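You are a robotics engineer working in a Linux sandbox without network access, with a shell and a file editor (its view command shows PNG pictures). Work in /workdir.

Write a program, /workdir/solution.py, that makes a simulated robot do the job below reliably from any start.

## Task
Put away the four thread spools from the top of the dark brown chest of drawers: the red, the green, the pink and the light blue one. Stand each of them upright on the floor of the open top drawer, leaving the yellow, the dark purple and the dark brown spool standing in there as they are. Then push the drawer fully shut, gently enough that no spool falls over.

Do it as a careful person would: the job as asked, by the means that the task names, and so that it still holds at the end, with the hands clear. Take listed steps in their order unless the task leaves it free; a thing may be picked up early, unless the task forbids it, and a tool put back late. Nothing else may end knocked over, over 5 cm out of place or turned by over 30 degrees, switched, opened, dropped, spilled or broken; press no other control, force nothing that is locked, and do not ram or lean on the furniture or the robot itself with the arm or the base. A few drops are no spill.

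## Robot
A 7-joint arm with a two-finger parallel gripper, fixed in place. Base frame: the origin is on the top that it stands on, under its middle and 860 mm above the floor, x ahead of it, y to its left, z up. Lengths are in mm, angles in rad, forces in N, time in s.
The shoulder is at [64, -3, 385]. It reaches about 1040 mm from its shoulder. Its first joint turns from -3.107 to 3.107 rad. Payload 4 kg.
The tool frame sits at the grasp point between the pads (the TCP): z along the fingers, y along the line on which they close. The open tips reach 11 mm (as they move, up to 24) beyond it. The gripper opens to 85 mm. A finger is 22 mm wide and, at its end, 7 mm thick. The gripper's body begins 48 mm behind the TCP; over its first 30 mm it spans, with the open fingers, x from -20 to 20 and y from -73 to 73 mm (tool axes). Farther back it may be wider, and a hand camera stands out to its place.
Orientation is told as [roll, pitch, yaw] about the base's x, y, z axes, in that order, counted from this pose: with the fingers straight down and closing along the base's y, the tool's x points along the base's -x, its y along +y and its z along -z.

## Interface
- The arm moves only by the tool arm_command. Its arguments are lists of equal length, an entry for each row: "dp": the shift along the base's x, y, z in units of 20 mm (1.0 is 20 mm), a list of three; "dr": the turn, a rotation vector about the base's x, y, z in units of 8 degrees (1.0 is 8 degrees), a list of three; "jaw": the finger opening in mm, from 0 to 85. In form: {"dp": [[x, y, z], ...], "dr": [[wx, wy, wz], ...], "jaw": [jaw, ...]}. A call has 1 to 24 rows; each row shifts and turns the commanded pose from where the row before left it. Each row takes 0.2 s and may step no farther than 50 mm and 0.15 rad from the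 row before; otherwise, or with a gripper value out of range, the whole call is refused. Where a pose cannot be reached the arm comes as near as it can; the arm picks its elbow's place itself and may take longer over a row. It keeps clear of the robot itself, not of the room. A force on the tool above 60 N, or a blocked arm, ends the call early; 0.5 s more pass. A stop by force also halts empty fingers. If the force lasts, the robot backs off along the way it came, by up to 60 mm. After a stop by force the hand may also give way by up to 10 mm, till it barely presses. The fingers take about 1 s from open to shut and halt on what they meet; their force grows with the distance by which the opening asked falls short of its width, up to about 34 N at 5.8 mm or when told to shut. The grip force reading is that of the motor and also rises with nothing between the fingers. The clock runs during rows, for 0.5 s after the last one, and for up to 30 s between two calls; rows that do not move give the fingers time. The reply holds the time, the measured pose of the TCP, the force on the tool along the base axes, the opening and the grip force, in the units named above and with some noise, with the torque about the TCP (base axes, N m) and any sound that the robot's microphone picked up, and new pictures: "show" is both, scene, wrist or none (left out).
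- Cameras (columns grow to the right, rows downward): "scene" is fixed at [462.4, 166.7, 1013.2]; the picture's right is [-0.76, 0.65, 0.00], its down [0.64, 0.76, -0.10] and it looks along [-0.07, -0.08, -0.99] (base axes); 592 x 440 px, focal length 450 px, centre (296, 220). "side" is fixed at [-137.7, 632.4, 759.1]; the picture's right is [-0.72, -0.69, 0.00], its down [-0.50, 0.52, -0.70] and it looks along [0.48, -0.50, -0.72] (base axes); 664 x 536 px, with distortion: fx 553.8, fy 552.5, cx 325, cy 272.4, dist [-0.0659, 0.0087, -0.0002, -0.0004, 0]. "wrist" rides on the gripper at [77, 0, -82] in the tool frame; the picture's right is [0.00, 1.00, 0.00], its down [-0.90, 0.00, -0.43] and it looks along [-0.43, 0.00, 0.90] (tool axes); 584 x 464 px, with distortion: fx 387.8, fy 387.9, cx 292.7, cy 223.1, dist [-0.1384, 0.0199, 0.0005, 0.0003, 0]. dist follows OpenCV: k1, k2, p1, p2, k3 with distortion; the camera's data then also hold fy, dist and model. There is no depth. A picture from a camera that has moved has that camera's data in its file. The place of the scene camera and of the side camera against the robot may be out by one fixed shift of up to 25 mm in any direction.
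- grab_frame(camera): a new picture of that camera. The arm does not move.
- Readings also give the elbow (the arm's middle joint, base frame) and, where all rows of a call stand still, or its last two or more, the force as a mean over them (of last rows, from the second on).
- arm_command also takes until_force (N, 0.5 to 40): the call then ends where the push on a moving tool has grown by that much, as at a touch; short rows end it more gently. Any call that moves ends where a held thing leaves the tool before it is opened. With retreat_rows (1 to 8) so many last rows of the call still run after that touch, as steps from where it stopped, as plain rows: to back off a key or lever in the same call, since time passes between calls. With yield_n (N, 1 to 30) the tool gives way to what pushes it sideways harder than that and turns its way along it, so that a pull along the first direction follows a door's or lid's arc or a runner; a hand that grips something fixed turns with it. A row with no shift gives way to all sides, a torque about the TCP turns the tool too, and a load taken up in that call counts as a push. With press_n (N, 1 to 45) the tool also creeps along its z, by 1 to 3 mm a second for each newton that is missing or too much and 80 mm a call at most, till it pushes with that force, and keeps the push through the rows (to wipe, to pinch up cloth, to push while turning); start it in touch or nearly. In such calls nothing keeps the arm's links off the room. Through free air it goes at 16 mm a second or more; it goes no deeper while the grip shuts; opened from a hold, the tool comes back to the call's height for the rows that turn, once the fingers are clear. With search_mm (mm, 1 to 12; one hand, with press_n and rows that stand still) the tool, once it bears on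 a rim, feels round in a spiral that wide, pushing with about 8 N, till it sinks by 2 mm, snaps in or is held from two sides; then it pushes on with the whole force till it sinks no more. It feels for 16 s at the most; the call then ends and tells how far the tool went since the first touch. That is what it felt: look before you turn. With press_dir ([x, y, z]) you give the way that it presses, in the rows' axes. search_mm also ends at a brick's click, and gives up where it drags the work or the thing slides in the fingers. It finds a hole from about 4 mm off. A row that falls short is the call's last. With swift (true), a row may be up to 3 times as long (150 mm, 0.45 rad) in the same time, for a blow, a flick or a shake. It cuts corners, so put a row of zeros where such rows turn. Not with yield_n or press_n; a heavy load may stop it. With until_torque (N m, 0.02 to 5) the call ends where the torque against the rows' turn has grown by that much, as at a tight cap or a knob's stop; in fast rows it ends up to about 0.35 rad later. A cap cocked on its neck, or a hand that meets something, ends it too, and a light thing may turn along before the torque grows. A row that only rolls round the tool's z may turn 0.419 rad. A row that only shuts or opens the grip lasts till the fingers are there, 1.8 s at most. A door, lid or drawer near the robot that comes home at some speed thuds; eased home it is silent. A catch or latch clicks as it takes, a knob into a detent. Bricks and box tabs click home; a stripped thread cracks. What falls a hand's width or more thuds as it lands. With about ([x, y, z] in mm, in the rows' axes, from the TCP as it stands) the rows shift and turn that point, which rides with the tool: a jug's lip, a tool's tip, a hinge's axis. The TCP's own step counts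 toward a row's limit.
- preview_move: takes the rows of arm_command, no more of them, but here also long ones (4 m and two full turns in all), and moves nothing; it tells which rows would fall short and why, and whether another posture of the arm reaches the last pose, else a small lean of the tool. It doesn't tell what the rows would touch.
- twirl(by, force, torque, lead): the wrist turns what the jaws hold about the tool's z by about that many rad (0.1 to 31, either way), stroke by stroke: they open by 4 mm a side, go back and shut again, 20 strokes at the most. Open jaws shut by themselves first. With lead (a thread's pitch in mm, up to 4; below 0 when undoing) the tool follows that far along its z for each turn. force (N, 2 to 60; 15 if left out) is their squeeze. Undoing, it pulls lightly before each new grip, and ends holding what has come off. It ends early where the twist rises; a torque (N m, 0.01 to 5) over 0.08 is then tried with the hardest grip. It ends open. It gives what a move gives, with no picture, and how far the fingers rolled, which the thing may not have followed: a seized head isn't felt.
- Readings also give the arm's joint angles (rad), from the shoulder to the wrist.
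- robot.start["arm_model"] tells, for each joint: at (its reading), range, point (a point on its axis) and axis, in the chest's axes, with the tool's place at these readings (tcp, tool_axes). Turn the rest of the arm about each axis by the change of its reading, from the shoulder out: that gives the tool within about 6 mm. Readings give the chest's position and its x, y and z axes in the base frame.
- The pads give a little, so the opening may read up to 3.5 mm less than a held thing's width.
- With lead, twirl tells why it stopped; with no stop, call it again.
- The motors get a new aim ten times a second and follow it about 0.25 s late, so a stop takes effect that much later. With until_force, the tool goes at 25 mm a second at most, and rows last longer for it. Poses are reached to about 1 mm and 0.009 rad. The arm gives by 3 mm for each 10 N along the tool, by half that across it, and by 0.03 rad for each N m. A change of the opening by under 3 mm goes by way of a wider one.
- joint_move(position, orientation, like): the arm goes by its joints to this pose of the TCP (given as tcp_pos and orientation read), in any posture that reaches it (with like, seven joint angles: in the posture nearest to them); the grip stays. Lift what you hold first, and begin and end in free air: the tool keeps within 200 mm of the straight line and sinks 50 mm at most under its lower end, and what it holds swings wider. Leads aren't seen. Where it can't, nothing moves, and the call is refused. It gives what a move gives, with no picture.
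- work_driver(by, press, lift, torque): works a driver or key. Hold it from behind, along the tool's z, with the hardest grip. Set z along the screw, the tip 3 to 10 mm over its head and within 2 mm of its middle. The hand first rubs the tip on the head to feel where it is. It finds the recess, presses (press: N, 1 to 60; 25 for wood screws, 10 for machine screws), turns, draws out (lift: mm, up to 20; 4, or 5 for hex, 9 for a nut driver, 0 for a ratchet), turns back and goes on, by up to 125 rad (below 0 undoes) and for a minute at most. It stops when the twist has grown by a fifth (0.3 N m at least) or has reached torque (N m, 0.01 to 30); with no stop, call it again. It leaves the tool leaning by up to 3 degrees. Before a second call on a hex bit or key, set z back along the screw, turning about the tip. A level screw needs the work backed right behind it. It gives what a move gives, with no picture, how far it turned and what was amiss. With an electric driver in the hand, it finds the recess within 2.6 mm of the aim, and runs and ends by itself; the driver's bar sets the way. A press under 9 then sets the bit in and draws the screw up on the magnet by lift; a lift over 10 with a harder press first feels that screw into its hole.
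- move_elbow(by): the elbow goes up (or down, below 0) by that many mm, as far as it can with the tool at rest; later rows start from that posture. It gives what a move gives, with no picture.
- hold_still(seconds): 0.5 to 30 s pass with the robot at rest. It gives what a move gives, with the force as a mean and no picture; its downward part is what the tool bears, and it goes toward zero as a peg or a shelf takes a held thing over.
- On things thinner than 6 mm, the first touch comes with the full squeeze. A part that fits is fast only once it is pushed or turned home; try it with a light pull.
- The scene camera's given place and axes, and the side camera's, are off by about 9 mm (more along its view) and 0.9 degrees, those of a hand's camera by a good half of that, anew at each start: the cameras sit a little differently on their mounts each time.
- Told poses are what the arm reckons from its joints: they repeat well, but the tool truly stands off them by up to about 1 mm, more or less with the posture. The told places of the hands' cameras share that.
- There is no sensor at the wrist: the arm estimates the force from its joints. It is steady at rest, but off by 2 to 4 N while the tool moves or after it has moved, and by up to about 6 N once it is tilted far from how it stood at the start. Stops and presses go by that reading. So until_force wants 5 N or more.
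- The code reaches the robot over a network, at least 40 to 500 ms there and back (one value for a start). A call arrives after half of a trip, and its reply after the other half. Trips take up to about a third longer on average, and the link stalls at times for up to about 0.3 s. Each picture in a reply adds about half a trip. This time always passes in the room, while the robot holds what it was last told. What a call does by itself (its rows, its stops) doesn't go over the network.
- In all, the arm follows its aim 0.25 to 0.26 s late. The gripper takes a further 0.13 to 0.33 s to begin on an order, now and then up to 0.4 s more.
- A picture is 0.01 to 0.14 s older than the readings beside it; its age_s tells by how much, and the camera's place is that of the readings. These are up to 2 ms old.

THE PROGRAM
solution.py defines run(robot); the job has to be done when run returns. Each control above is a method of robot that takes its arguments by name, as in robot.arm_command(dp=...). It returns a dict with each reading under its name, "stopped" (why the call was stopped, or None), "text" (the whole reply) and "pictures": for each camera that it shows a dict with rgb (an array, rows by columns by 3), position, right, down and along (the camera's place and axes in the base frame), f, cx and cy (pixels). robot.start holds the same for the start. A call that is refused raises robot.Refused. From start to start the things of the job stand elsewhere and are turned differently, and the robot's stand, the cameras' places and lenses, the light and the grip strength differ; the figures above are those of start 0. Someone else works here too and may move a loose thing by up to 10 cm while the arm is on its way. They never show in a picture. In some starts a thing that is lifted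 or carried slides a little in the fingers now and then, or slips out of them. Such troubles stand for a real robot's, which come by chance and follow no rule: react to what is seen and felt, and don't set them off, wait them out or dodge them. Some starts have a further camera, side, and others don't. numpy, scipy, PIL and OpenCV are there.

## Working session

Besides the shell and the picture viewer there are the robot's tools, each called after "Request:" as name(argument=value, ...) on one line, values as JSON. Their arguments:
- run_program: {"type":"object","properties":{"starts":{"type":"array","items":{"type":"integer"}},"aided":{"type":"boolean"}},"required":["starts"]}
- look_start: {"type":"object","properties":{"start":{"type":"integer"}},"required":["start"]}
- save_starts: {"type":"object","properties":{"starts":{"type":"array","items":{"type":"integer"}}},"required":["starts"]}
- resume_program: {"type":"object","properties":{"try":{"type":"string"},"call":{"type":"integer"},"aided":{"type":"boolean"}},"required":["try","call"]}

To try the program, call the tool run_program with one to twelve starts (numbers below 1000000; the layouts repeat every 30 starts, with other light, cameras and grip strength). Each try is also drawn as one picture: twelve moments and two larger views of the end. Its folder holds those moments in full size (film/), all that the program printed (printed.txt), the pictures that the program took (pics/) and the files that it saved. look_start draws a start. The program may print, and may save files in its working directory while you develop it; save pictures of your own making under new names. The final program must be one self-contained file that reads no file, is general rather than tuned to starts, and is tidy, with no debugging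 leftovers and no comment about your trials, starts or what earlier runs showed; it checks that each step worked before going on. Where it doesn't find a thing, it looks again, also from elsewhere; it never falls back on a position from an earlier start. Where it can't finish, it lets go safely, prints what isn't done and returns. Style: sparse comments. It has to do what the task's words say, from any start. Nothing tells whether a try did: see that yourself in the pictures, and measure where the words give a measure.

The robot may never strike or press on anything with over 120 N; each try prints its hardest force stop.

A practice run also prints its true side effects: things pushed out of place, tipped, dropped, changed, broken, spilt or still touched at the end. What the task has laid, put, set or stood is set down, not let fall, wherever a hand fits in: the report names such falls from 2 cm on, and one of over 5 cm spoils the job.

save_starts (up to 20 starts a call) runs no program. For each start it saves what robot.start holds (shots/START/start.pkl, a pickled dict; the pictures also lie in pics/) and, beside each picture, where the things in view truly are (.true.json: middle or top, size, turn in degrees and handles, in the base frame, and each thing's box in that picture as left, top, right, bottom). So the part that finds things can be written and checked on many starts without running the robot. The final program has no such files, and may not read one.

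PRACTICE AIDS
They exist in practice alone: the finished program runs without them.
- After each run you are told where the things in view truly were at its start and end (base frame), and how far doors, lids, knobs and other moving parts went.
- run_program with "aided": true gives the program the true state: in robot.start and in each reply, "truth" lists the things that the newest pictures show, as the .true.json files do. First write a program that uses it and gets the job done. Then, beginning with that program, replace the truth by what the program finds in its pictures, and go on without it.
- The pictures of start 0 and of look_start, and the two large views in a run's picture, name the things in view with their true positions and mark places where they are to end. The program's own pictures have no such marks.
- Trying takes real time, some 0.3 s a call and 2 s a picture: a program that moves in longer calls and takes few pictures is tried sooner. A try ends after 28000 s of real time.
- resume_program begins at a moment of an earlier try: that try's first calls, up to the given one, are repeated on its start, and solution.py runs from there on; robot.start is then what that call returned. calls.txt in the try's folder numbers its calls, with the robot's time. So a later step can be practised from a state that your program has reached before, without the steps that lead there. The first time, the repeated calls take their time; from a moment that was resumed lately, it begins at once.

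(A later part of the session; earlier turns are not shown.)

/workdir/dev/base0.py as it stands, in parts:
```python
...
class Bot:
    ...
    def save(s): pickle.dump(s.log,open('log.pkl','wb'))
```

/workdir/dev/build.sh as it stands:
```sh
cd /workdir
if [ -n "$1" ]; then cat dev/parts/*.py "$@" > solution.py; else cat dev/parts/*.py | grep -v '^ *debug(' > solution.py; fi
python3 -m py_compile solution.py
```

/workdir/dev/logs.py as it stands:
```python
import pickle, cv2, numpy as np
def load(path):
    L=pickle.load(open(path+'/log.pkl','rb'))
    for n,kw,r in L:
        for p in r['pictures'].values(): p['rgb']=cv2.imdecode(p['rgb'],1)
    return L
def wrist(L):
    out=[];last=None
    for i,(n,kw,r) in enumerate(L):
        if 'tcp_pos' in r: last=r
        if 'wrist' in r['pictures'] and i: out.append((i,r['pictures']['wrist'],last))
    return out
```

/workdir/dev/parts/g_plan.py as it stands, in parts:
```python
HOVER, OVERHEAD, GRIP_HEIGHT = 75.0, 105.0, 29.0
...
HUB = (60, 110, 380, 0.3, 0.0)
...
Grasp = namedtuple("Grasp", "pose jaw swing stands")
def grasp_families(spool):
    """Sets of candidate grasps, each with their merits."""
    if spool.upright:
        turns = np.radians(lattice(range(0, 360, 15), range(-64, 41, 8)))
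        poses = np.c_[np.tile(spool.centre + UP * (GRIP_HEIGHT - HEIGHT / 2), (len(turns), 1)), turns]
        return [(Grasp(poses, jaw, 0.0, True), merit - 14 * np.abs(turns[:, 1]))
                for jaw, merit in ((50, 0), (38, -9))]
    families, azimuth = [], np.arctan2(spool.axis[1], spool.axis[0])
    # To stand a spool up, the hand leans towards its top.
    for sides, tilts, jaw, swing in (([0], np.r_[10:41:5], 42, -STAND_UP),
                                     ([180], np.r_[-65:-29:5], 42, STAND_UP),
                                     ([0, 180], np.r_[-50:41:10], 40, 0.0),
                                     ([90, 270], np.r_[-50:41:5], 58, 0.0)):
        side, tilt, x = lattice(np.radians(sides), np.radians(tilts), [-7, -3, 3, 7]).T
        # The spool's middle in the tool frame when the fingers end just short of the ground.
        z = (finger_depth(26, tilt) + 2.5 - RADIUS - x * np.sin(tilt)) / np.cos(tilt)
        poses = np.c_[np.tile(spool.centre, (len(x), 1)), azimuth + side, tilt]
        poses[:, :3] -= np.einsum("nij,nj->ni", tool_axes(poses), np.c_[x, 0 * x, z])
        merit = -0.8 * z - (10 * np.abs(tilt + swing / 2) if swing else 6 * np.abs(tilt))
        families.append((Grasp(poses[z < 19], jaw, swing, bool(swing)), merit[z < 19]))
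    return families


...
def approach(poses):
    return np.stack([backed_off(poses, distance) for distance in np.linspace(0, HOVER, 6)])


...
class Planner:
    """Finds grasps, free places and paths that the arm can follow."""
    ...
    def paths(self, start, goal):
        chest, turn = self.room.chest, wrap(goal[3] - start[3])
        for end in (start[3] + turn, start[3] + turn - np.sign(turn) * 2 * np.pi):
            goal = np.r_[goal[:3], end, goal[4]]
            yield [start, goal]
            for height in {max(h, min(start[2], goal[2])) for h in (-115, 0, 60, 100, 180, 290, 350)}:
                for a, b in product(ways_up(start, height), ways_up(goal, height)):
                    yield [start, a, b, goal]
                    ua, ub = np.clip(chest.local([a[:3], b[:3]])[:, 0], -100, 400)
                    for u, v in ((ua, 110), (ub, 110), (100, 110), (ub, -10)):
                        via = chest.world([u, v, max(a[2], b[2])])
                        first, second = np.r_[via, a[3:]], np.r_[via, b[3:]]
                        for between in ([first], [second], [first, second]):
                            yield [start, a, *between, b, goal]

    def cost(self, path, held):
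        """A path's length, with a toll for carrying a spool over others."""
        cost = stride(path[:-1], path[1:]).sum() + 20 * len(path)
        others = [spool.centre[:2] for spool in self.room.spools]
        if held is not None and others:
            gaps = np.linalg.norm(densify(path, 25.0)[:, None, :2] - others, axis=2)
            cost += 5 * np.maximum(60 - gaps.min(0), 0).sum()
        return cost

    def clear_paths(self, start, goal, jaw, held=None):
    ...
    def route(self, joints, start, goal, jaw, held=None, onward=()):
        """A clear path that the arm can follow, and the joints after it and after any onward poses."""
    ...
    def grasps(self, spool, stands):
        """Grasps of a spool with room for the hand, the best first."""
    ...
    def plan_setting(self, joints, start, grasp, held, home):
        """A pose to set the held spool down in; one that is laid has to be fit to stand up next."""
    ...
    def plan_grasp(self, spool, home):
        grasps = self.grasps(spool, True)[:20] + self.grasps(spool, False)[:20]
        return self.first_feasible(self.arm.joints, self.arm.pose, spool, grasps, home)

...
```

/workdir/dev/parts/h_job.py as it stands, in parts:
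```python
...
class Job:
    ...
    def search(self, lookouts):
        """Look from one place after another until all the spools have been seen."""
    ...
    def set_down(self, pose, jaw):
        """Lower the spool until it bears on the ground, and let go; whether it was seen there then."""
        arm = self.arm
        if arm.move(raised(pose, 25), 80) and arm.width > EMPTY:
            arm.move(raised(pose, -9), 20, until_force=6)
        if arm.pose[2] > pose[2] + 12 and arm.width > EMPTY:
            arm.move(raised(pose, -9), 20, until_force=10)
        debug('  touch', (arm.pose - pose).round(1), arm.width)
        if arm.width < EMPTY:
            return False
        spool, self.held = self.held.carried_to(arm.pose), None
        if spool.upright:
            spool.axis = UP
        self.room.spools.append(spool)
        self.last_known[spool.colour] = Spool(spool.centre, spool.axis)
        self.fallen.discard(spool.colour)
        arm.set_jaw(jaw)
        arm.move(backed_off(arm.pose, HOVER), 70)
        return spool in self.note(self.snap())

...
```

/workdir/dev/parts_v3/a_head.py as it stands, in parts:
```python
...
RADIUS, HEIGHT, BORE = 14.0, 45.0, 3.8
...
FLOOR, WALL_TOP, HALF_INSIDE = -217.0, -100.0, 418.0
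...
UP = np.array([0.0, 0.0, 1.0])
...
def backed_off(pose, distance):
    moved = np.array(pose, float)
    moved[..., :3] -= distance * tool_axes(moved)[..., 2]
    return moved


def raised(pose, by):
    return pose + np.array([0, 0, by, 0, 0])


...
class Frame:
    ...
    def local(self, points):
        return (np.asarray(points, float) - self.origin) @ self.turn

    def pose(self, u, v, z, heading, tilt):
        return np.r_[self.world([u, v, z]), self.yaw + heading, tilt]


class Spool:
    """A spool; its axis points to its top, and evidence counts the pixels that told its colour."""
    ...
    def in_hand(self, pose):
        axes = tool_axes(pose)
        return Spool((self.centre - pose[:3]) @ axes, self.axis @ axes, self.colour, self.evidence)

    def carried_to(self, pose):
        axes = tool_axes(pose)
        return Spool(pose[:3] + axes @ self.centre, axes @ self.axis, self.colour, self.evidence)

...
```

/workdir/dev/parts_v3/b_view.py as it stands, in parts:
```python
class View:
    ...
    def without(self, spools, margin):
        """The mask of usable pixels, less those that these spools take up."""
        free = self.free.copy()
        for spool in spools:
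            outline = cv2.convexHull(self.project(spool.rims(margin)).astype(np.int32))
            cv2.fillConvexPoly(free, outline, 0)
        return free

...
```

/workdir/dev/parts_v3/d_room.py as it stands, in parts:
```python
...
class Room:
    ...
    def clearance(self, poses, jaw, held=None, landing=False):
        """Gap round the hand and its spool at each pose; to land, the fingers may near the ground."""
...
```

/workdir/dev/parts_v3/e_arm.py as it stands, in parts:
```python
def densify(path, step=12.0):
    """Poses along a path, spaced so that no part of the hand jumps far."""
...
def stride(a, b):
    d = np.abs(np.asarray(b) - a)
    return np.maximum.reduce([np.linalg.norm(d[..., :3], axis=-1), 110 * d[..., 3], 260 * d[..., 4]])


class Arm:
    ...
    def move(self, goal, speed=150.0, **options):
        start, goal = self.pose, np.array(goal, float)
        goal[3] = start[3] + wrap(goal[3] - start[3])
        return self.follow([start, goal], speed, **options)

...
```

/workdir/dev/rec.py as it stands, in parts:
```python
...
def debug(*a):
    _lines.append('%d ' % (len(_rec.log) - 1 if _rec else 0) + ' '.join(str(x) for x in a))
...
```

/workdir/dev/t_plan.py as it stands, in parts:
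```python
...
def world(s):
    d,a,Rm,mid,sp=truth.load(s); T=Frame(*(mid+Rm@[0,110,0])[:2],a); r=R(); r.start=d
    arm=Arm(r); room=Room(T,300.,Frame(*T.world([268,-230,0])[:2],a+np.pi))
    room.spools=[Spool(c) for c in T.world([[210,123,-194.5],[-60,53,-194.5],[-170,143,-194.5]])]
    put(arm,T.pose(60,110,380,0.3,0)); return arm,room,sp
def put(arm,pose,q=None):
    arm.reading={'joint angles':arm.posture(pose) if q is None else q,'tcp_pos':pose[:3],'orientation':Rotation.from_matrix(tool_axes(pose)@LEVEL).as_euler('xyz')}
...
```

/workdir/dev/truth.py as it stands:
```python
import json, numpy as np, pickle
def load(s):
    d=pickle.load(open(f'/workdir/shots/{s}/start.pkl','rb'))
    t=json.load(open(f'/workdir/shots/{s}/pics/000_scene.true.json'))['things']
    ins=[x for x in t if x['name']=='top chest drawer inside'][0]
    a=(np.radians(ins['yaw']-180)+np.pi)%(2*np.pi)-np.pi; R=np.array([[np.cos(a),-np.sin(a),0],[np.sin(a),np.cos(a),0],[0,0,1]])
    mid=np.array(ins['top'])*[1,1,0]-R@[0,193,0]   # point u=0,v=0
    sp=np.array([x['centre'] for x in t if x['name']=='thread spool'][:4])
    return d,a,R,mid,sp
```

View /workdir/m1.png

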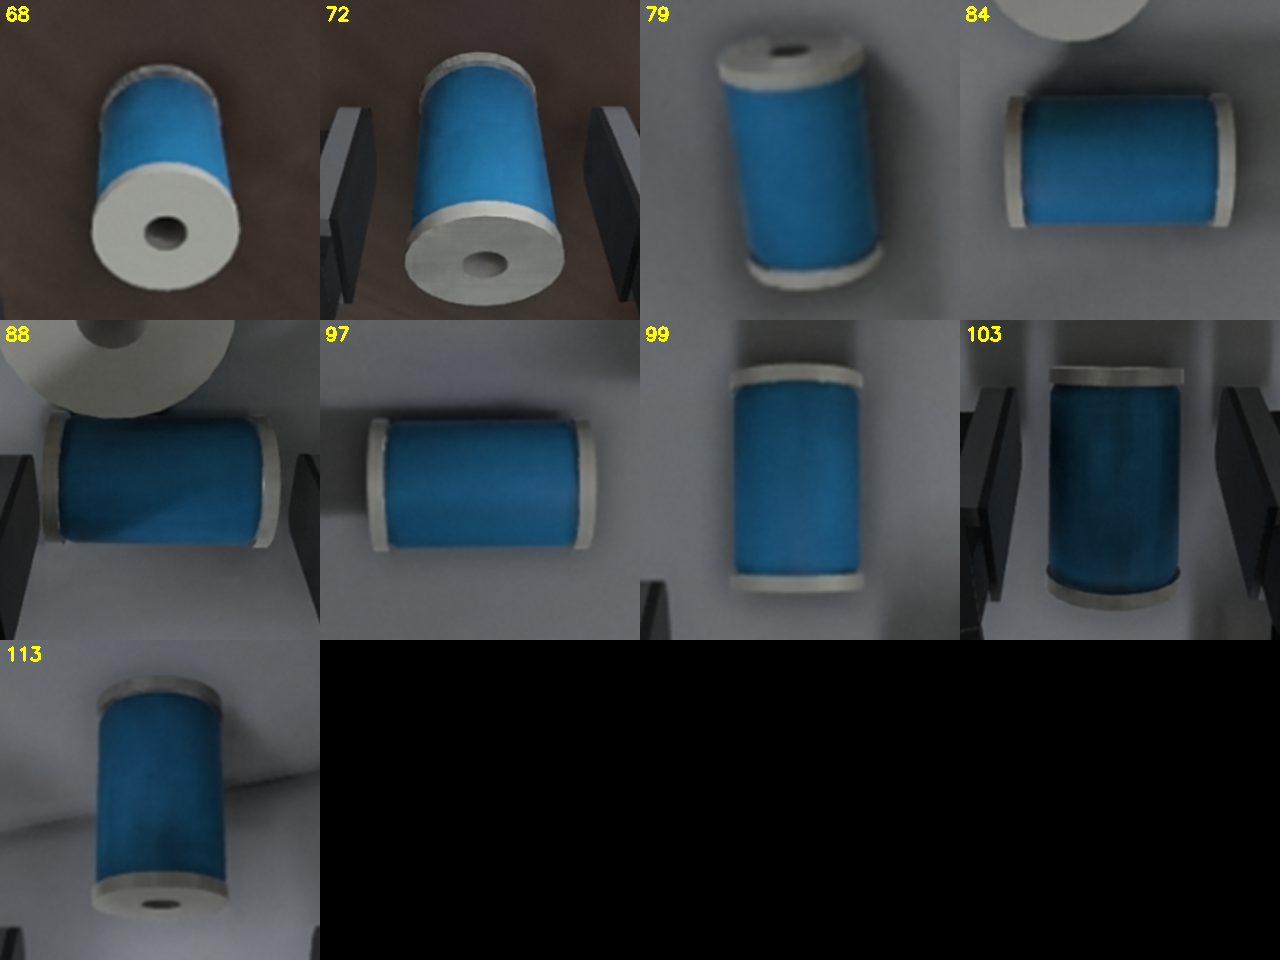

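```bash
cd /workdir && cat > /tmp/a.py <<'E'
import sys,glob; sys.path.insert(0,'/workdir/dev')
import logs, numpy as np
n=0
for run in sorted(glob.glob('runs/00[89]_*')+glob.glob('runs/01[2345]_*')):
    try: L=logs.load(run)
    except Exception as e: continue
    seq=None
    for i,(name,kw,r) in enumerate(L):
        if name!='arm_command': continue
        jaw=kw['jaw'][-1]
        if jaw<20:
            if seq is None: seq=[]
            seq.append((i,r['grip_width'],r['finger_force'],r['tcp_pos'][2],r['time'],(r['stopped'] or '')))
        elif seq is not None:
            n+=1
            w=np.array([s[1] for s in seq])
            if np.ptp(w)>0.35:
                print(run[5:],seq[0][0],' '.join('%.1f/%.0f@%d,%.1fs%s'%(s[1],s[2],s[3],s[4]-seq[0][4],'!' if 'left' in s[5] else '') for s in seq))
            seq=None
print(n)
E
python3 /tmp/a.py
```

```text
008_start1 23 27.3/34@30,0.0s 27.3/34@104,2.9s 27.3/34@64,7.1s 16.4/1@-148,10.8s 18.5/0@-148,12.1s!
008_start2 23 27.2/28@30,0.0s 27.2/28@104,2.7s 26.8/29@-152,8.3s 26.8/28@-187,11.5s
008_start2 78 26.8/23@29,0.0s 26.8/23@103,2.5s 26.8/23@66,6.7s 26.8/24@-153,10.5s 26.0/22@-189,13.8s
009_start17 86 27.2/36@28,0.0s 27.2/36@103,2.3s 17.9/0@103,6.4s!
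009_start17 139 27.7/37@29,0.0s 27.7/37@102,2.3s 27.7/37@180,7.0s 26.3/42@181,11.3s 17.9/0@-23,15.0s!
009_start17 206 26.0/42@-188,0.0s 26.0/42@-127,2.4s 25.5/41@-99,7.3s 25.5/41@-85,11.9s 25.5/41@-163,14.1s 25.5/42@-185,16.5s
009_start29 65 27.4/20@-157,0.0s 25.8/22@-159,1.5s
012_start7 46 27.2/32@28,0.0s 27.2/31@104,2.4s 27.2/31@104,7.9s 27.2/31@-80,13.3s 27.2/32@-160,15.5s 26.8/38@-186,18.1s
013_start36 23 25.9/43@28,0.0s 25.9/43@103,2.7s 17.8/0@-51,6.9s!
013_start36 59 25.9/43@-189,0.0s 18.5/0@-131,3.5s!
013_start36 79 25.9/43@-189,0.0s 25.9/42@-131,2.7s 18.5/0@-81,9.4s!
013_start48 38 27.0/33@29,0.0s 27.0/33@103,2.3s 27.0/34@103,7.7s 27.0/33@-82,12.8s 27.0/33@-162,15.0s 25.8/30@-188,17.6s
013_start50 105 27.9/38@29,0.0s 27.9/38@103,2.7s 27.9/37@180,8.5s 27.9/37@179,13.7s 27.5/37@179,18.7s 27.5/37@-82,23.8s 27.5/38@-162,26.7s 27.5/37@-187,29.5s
013_start53 70 27.2/19@28,0.0s 27.2/18@103,2.4s 25.9/21@33,6.3s 25.9/22@-83,10.1s 18.0/0@-148,12.7s!
014_start52 81 27.6/19@29,0.0s 27.6/20@103,2.5s 27.6/19@103,8.5s 27.6/20@12,13.2s 27.6/19@-84,17.5s 27.6/19@-162,20.2s 27.2/19@-188,22.9s
014_start62 39 27.9/40@29,0.0s 27.9/39@103,2.4s 27.9/40@31,6.6s 26.8/44@-83,10.5s 26.8/43@-162,12.9s 26.4/41@-188,15.5s
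014_start62 55 27.6/37@29,0.0s 27.6/37@104,2.4s 27.2/35@69,7.3s 18.1/0@48,9.7s!
014_start62 77 27.6/36@-187,0.0s 26.0/41@-112,2.5s 26.0/40@-81,4.3s 26.0/41@-154,7.0s 26.0/41@-155,8.5s
014_start62 101 26.8/43@28,0.0s 26.8/43@104,2.4s 26.8/43@103,8.3s 17.7/0@-26,12.1s!
014_start64 39 26.1/41@29,0.0s 26.1/41@103,2.5s 26.1/42@35,6.9s 17.5/0@-32,10.5s!
014_start64 92 28.1/37@29,0.0s 28.1/37@103,2.5s 27.1/34@180,8.2s 18.2/0@180,11.6s!
014_start65 41 28.0/25@29,0.0s 28.0/24@103,2.6s 28.0/24@20,6.1s 18.4/0@-10,8.3s!
014_start65 80 25.9/28@29,0.0s 25.9/27@102,2.6s 25.9/27@103,8.0s 18.4/0@103,10.4s!
014_start65 117 27.5/22@29,0.0s 27.5/23@101,2.5s 27.5/23@67,6.5s 27.5/23@-83,10.2s 25.9/26@-162,13.6s 25.9/26@-162,15.1s 25.9/26@-162,16.6s
014_start72 55 26.9/35@29,0.0s 26.9/34@103,2.4s 26.9/35@103,6.9s 26.9/34@-83,11.3s 26.0/32@-162,13.7s 26.0/32@-188,16.3s
014_start86 46 27.2/36@29,0.0s 21.2/0@102,2.5s!
015_start120 38 27.3/27@29,0.0s 27.3/26@103,2.6s 18.0/0@34,7.2s!
015_start129 73 27.4/22@29,0.0s 25.9/27@102,2.9s 25.9/27@103,9.0s 18.0/0@9,12.1s!
015_start135 23 26.8/30@29,0.0s 26.8/30@103,2.4s 18.4/0@26,6.6s!
015_start135 65 27.6/26@30,0.0s 27.6/26@103,2.4s 27.6/27@31,6.7s 27.6/26@-83,10.7s 26.0/29@-157,13.5s 26.0/29@-157,14.7s 26.0/29@-157,16.0s
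015_start135 88 26.8/30@27,0.0s 26.8/30@104,2.4s 26.8/31@32,6.3s 26.8/30@-85,10.1s 26.8/30@-164,12.3s 26.0/28@-193,15.0s
211
```

```bash
cd /workdir && cat > /tmp/slips.py <<'E'
import sys,glob,re; sys.path.insert(0,'/workdir/dev')
import logs, numpy as np
from scipy.spatial.transform import Rotation
np.set_printoptions(suppress=True,linewidth=200)
def tilt(r):
    a=Rotation.from_euler('xyz',r['orientation']).as_matrix()@np.diag([-1.,1,-1]); return np.arctan2(a[0,1],-a[1,1]),np.arctan2(-a[2,0],-a[2,2])
for run in sorted(glob.glob('runs/00[89]_*')+glob.glob('runs/01[2-9]_*')+glob.glob('runs/02*')):
    try: L=logs.load(run); D=open(run+'/debug.txt').read().split('\n')
    except Exception as e: continue
    for i,(name,kw,r) in enumerate(L):
        if name=='arm_command' and 'left' in (r['stopped'] or ''):
            row=int(re.search(r'row (\d+)',r['stopped']).group(1)); k=max(row-4,0)
            after=[l for l in D if l and l.split()[0].isdigit() and int(l.split()[0])>=i]
            lost=next((l for l in after if 'lost near' in l),'')
            col=re.search(r'near ([a-z ]+)\[',lost); col=col.group(1) if col else None
            srch=next((l for l in after if ' search ' in l),'')
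            end=re.findall(col+r'(\[[^]]*\](?:@[-\d.]+)?)',srch) if col else re.findall(r'(\w+\[[^]]*\]@[-\d.]+)',srch)
            j=max(q for q in range(i) if L[q][0]=='arm_command')
            print(run[5:],i,'w%.1f'%L[j][2]['grip_width'],'h%.2f t%.2f'%tilt(r),'v',(100*np.array(kw['dp'][k])).round(),'w',(40*np.array(kw['dr'][k])).round(),lost.split('near')[-1],'->',end)
E
python3 /tmp/slips.py
```

```text
009_start17 88 w27.2 h0.53 t0.14 v [-102.   27.    0.] w [0. 0. 0.]  -> ['red[414, 197, -203]@-0.89']
009_start17 143 w26.3 h0.53 t-0.14 v [   0.    0. -109.] w [0. 0. 0.]  -> ['red[414, 196, -203]@-0.89', 'blue[470, 330, -203]@0.69']
013_start36 25 w25.9 h1.57 t-0.00 v [ 31.  45. -58.] w [-0. -0. -0.]  pink[396, 179, -19] -> ['[412, 139, -203]@-1.25']
013_start36 60 w25.9 h-0.01 t-0.70 v [-35.   0.  41.] w [-0. -0.  0.]  pink[429, 261, -162]@3.14 -> ['[467, 221, -203]@2.96']
013_start36 81 w25.9 h-0.00 t0.61 v [-14.   4.  11.] w [ 0. 17.  2.]  pink[349, 246, -91] -> ['[388, 247, -203]@-0.01']
013_start53 75 w25.9 h0.00 t-0.00 v [  0.  -0. -67.] w [0. 0. 0.]  red[269, 280, -116] -> ['[280, 272, -194]']
014_start62 58 w27.2 h1.83 t-0.00 v [ 0. 26. -3.] w [0. 0. 3.]  green[322, 607, 54] -> ['[322, 592, -194]']
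014_start62 104 w26.8 h0.34 t0.00 v [ -9.   9. -78.] w [-0.  0. -6.]  pink[26, 357, 20] -> ['[26, 355, -194]']
014_start64 42 w26.1 h-0.00 t0.00 v [  0.   0. -46.] w [0. 0. 0.]  light blue[346, 237, -7] -> ['[349, 238, -194]']
014_start64 95 w27.1 h0.78 t0.00 v [-54.  57.   0.] w [0. 0. 0.]  green[495, 177, 173] -> ['[526, 148, -203]@-0.80']
014_start65 44 w28.0 h0.79 t0.00 v [-10.  22. -12.] w [-0.  0. -2.]  pink[142, 469, -5] -> ['[150, 453, -194]']
014_start65 83 w25.9 h0.78 t-0.14 v [-74. -29.   0.] w [0. 0. 0.]  light blue[147, 423, 96] -> ['[162, 431, -194]']
014_start86 47 w27.2 h1.05 t0.00 v [-0. -0. 53.] w [ 0. -0. -0.]  light blue[475, 553, 76] -> ['[478, 553, 22]']
015_start120 40 w27.3 h0.44 t-0.00 v [-69.  31. -21.] w [-0.  0.  3.]  green[492, 168, 38] -> ['[503, 168, -194]']
015_start129 76 w25.9 h-3.01 t0.14 v [ 29.  47. -51.] w [-0.  0.  4.]  light blue[198, 530, 34] -> ['[250, 512, -203]@0.17']
015_start135 25 w26.8 h0.00 t-0.00 v [-56.  47. -27.] w [0. 0. 0.]  pink[475, 159, 37] -> ['[468, 166, -194]']
```

```bash
cd /workdir && cat dev/t_all.py
```

```text
import sys
src=open('/workdir/dev/t_plan.py').read().split("if __name__")[0]; exec(src)
rng=np.random.default_rng(1)
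for s in range(int(sys.argv[1]),30,2):
    arm,room,sp=world(s); P=Planner(arm,room); T=room.chest; o=[]
    xs=[Spool(p*[1,1,0]+UP*22.5+np.r_[rng.normal(0,1.5,2),0]) for p in sp[:4]]; room.spools+=xs
    for x in sorted(xs,key=lambda x:-T.local(x.centre)[1]):
        put(arm,T.pose(*HUB)); g=P.plan_grasp(x,None)
        if g is None: o.append('FAIL%s'%T.local(x.centre).round()); continue
        gap=room.without(x).clearance(approach(g.pose),g.jaw,landing=True).min()
        hover=backed_off(g.pose,HOVER); _,q=P.route(arm.joints,arm.pose,hover,g.jaw,onward=[g.pose,hover]); held=x.in_hand(g.pose)
        p=Planner(arm,room.without(x)).plan_setting(q,hover,g,held,None); x.centre=held.carried_to(p).centre
        o.append('%d/%d/%.0f'%(round(np.degrees(g.pose[4])),g.jaw,gap))
    print(s,o,flush=True)
```

```bash
cd /workdir && cat > dev/t_carry.py <<'E'
import sys
src=open('/workdir/dev/t_plan.py').read().split("if __name__")[0]; exec(src)
rng=np.random.default_rng(1); M=[]
for s in range(int(sys.argv[1]),30,4):
    arm,room,sp=world(s); P=Planner(arm,room); T=room.chest; o=[]
    xs=[Spool(p*[1,1,0]+UP*22.5+np.r_[rng.normal(0,1.5,2),0]) for p in sp[:4]]; room.spools+=xs
    for x in sorted(xs,key=lambda x:-T.local(x.centre)[1]):
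        put(arm,T.pose(*HUB)); g=P.plan_grasp(x,None)
        if g is None: print('FAIL',s); continue
        gap=room.without(x).clearance(approach(g.pose),g.jaw,landing=True).min()
        hover=backed_off(g.pose,HOVER); _,q=P.route(arm.joints,arm.pose,hover,g.jaw,onward=[g.pose,hover]); held=x.in_hand(g.pose)
        Q=Planner(arm,room.without(x)); p=Q.plan_setting(q,hover,g,held,None)
        path,_=Q.route(q,hover,raised(p,OVERHEAD),g.jaw,held,[p,backed_off(p,HOVER)])
        d=densify(path,5.); l=T.local(d[:,:3]); fall=d[:,2]-29-FLOOR*(l[:,1]>-12)
        near=np.linalg.norm(d[:,None,:2]-[y.centre[:2] for y in Q.room.spools],axis=2).min(1)
        M.append([len(d)*5,(fall>150).sum()*5,(fall>250).sum()*5,(near<45).sum()*5,abs(g.pose[4])>0.01,gap,Q.room.clearance(d,g.jaw,held).min()])
        x.centre=held.carried_to(p).centre
np.save('/tmp/carry%s.npy'%sys.argv[1],M)
E
cat > /tmp/c.sh <<'E'
cd /workdir; for k in 0 1 2 3; do OMP_NUM_THREADS=1 python3 dev/t_carry.py $k & done; wait
python3 -c "
import numpy as np; np.set_printoptions(suppress=True)
M=np.vstack([np.load('/tmp/carry%d.npy'%k) for k in range(4)]); print(len(M),'len >150 >250 over tilt gap clear',M.mean(0).round(2),M[:,5:].min(0).round(1),np.percentile(M[:,5],[5,25]).round())"
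E
nproc; time sh /tmp/c.sh
```

```text
2
120 len >150 >250 over tilt gap clear [496.62 326.   132.58  34.79   0.28  27.48  29.41] [6.3 6.3] [14. 27.]
real	0m25.941s
user	0m45.019s
sys	0m2.678s
```

```bash
cd /workdir && cat > /tmp/ed.py <<'E'
def sub(f,a,b):
    f='/workdir/dev/parts/'+f; s=open(f).read(); assert s.count(a)==1,(f,a,s.count(a)); open(f,'w').write(s.replace(a,b))
E
python3 - <<'E'
exec(open('/tmp/ed.py').read())
sub('g_plan.py','''        return [(Grasp(poses, jaw, 0.0, True), merit - 14 * np.abs(turns[:, 1]))
                for jaw, merit in ((50, 0), (38, -9))]''','''        lean = np.abs(turns[:, 1])
        return [(Grasp(poses, jaw, 0.0, True), merit - 12 * (lean > 0) - 14 * lean)
                for jaw, merit in ((50, 0), (38, -9))]''')
sub('g_plan.py','''        """A path's length, with a toll for carrying a spool over others."""
        cost = stride(path[:-1], path[1:]).sum() + 20 * len(path)
        others = [spool.centre[:2] for spool in self.room.spools]
        if held is not None and others:
            gaps = np.linalg.norm(densify(path, 25.0)[:, None, :2] - others, axis=2)
            cost += 5 * np.maximum(60 - gaps.min(0), 0).sum()
        return cost
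''','''        """A path's length, with tolls for carrying a spool high above the ground or over others."""
        cost = stride(path[:-1], path[1:]).sum() + 20 * len(path)
        if held is not None:
            poses = densify(path, 15.0)
            ground = FLOOR * (self.room.chest.local(poses[:, :3])[:, 1] > -RADIUS)
            cost += (poses[1:, 2] - ground[1:]) @ stride(poses[:-1], poses[1:]) / 80
            for spool in self.room.spools:
                cost += 8 * max(60 - np.linalg.norm(poses[:, :2] - spool.centre[:2], axis=1).min(), 0)
        return cost
''')
sub('g_plan.py',"(ub, -10)","(ub, -30)")
sub('h_job.py',"if arm.move(raised(pose, 25), 80) and","if arm.move(raised(pose, 40), 80) and")
E
time sh /tmp/c.sh
```

```text
120 len >150 >250 over tilt gap clear [504.5  297.46 113.88  46.42   0.18  26.84  28.15] [5.7 6.3] [11. 27.]
real	0m38.996s
user	1m7.376s
sys	0m3.603s
```

```bash
cd /workdir && cat > /tmp/a.py <<'E'
import sys
src=open('/workdir/dev/t_plan.py').read().split("if __name__")[0]; exec(src)
rng=np.random.default_rng(1)
for s in range(30):
    arm,room,sp=world(s); P=Planner(arm,room); T=room.chest
    xs=[Spool(p*[1,1,0]+UP*22.5) for p in sp[:4]]; room.spools+=xs
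    for x in sorted(xs,key=lambda x:-T.local(x.centre)[1]):
        G=P.grasps(x,True); gap=lambda g:room.without(x).clearance(approach(g.pose),g.jaw,landing=True).min().round()
        g=P.plan_grasp(x,None)
        if g.pose[4]:
            z=next((q for q in G if q.pose[4]==0),None)
            print(s,T.local(x.centre).round()[:2],'r%.0f'%np.hypot(*x.centre[:2]),'tilt',np.degrees(g.pose[4]).round(),gap(g),'rank',[i for i,q in enumerate(G) if np.allclose(q.pose,g.pose)][0],'| upright:',None if z is None else (gap(z),z.jaw))
        room.spools.remove(x)
E
python3 /tmp/a.py
```

```text
1 [ 451. -208.] r807 tilt -8.0 28.0 rank 0 | upright: None
3 [ 421. -202.] r776 tilt 24.0 23.0 rank 9 | upright: (np.float64(16.0), 50)
5 [444. -82.] r795 tilt -8.0 28.0 rank 0 | upright: None
5 [-79. -87.] r272 tilt 16.0 27.0 rank 0 | upright: None
6 [  92. -221.] r456 tilt 24.0 14.0 rank 0 | upright: None
8 [462. -23.] r817 tilt -8.0 28.0 rank 0 | upright: None
8 [ 443. -109.] r793 tilt -8.0 28.0 rank 0 | upright: None
8 [ 400. -196.] r755 tilt 8.0 11.0 rank 0 | upright: None
10 [-108. -131.] r243 tilt 16.0 28.0 rank 0 | upright: None
11 [ 429. -287.] r799 tilt -8.0 16.0 rank 1 | upright: None
12 [ -60. -208.] r306 tilt 8.0 28.0 rank 0 | upright: None
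17 [ 442. -267.] r807 tilt -8.0 19.0 rank 0 | upright: None
18 [ 461. -165.] r813 tilt -8.0 29.0 rank 0 | upright: None
19 [-86. -79.] r266 tilt 24.0 26.0 rank 0 | upright: None
19 [ 406. -193.] r760 tilt 8.0 7.0 rank 6 | upright: (np.float64(7.0), 50)
21 [-95. -17.] r271 tilt 8.0 34.0 rank 0 | upright: None
21 [ -86. -200.] r279 tilt 8.0 28.0 rank 0 | upright: None
22 [-49. -30.] r263 tilt 40.0 25.0 rank 0 | upright: None
23 [433. -21.] r788 tilt -8.0 28.0 rank 0 | upright: None
25 [-62. -66.] r291 tilt 8.0 28.0 rank 0 | upright: None
27 [-40. -63.] r314 tilt 8.0 28.0 rank 0 | upright: None
29 [427. -78.] r778 tilt -8.0 28.0 rank 0 | upright: None
```

```bash
cd /workdir && sh dev/build.sh dev/rec.py
```

```text
(no output)
```

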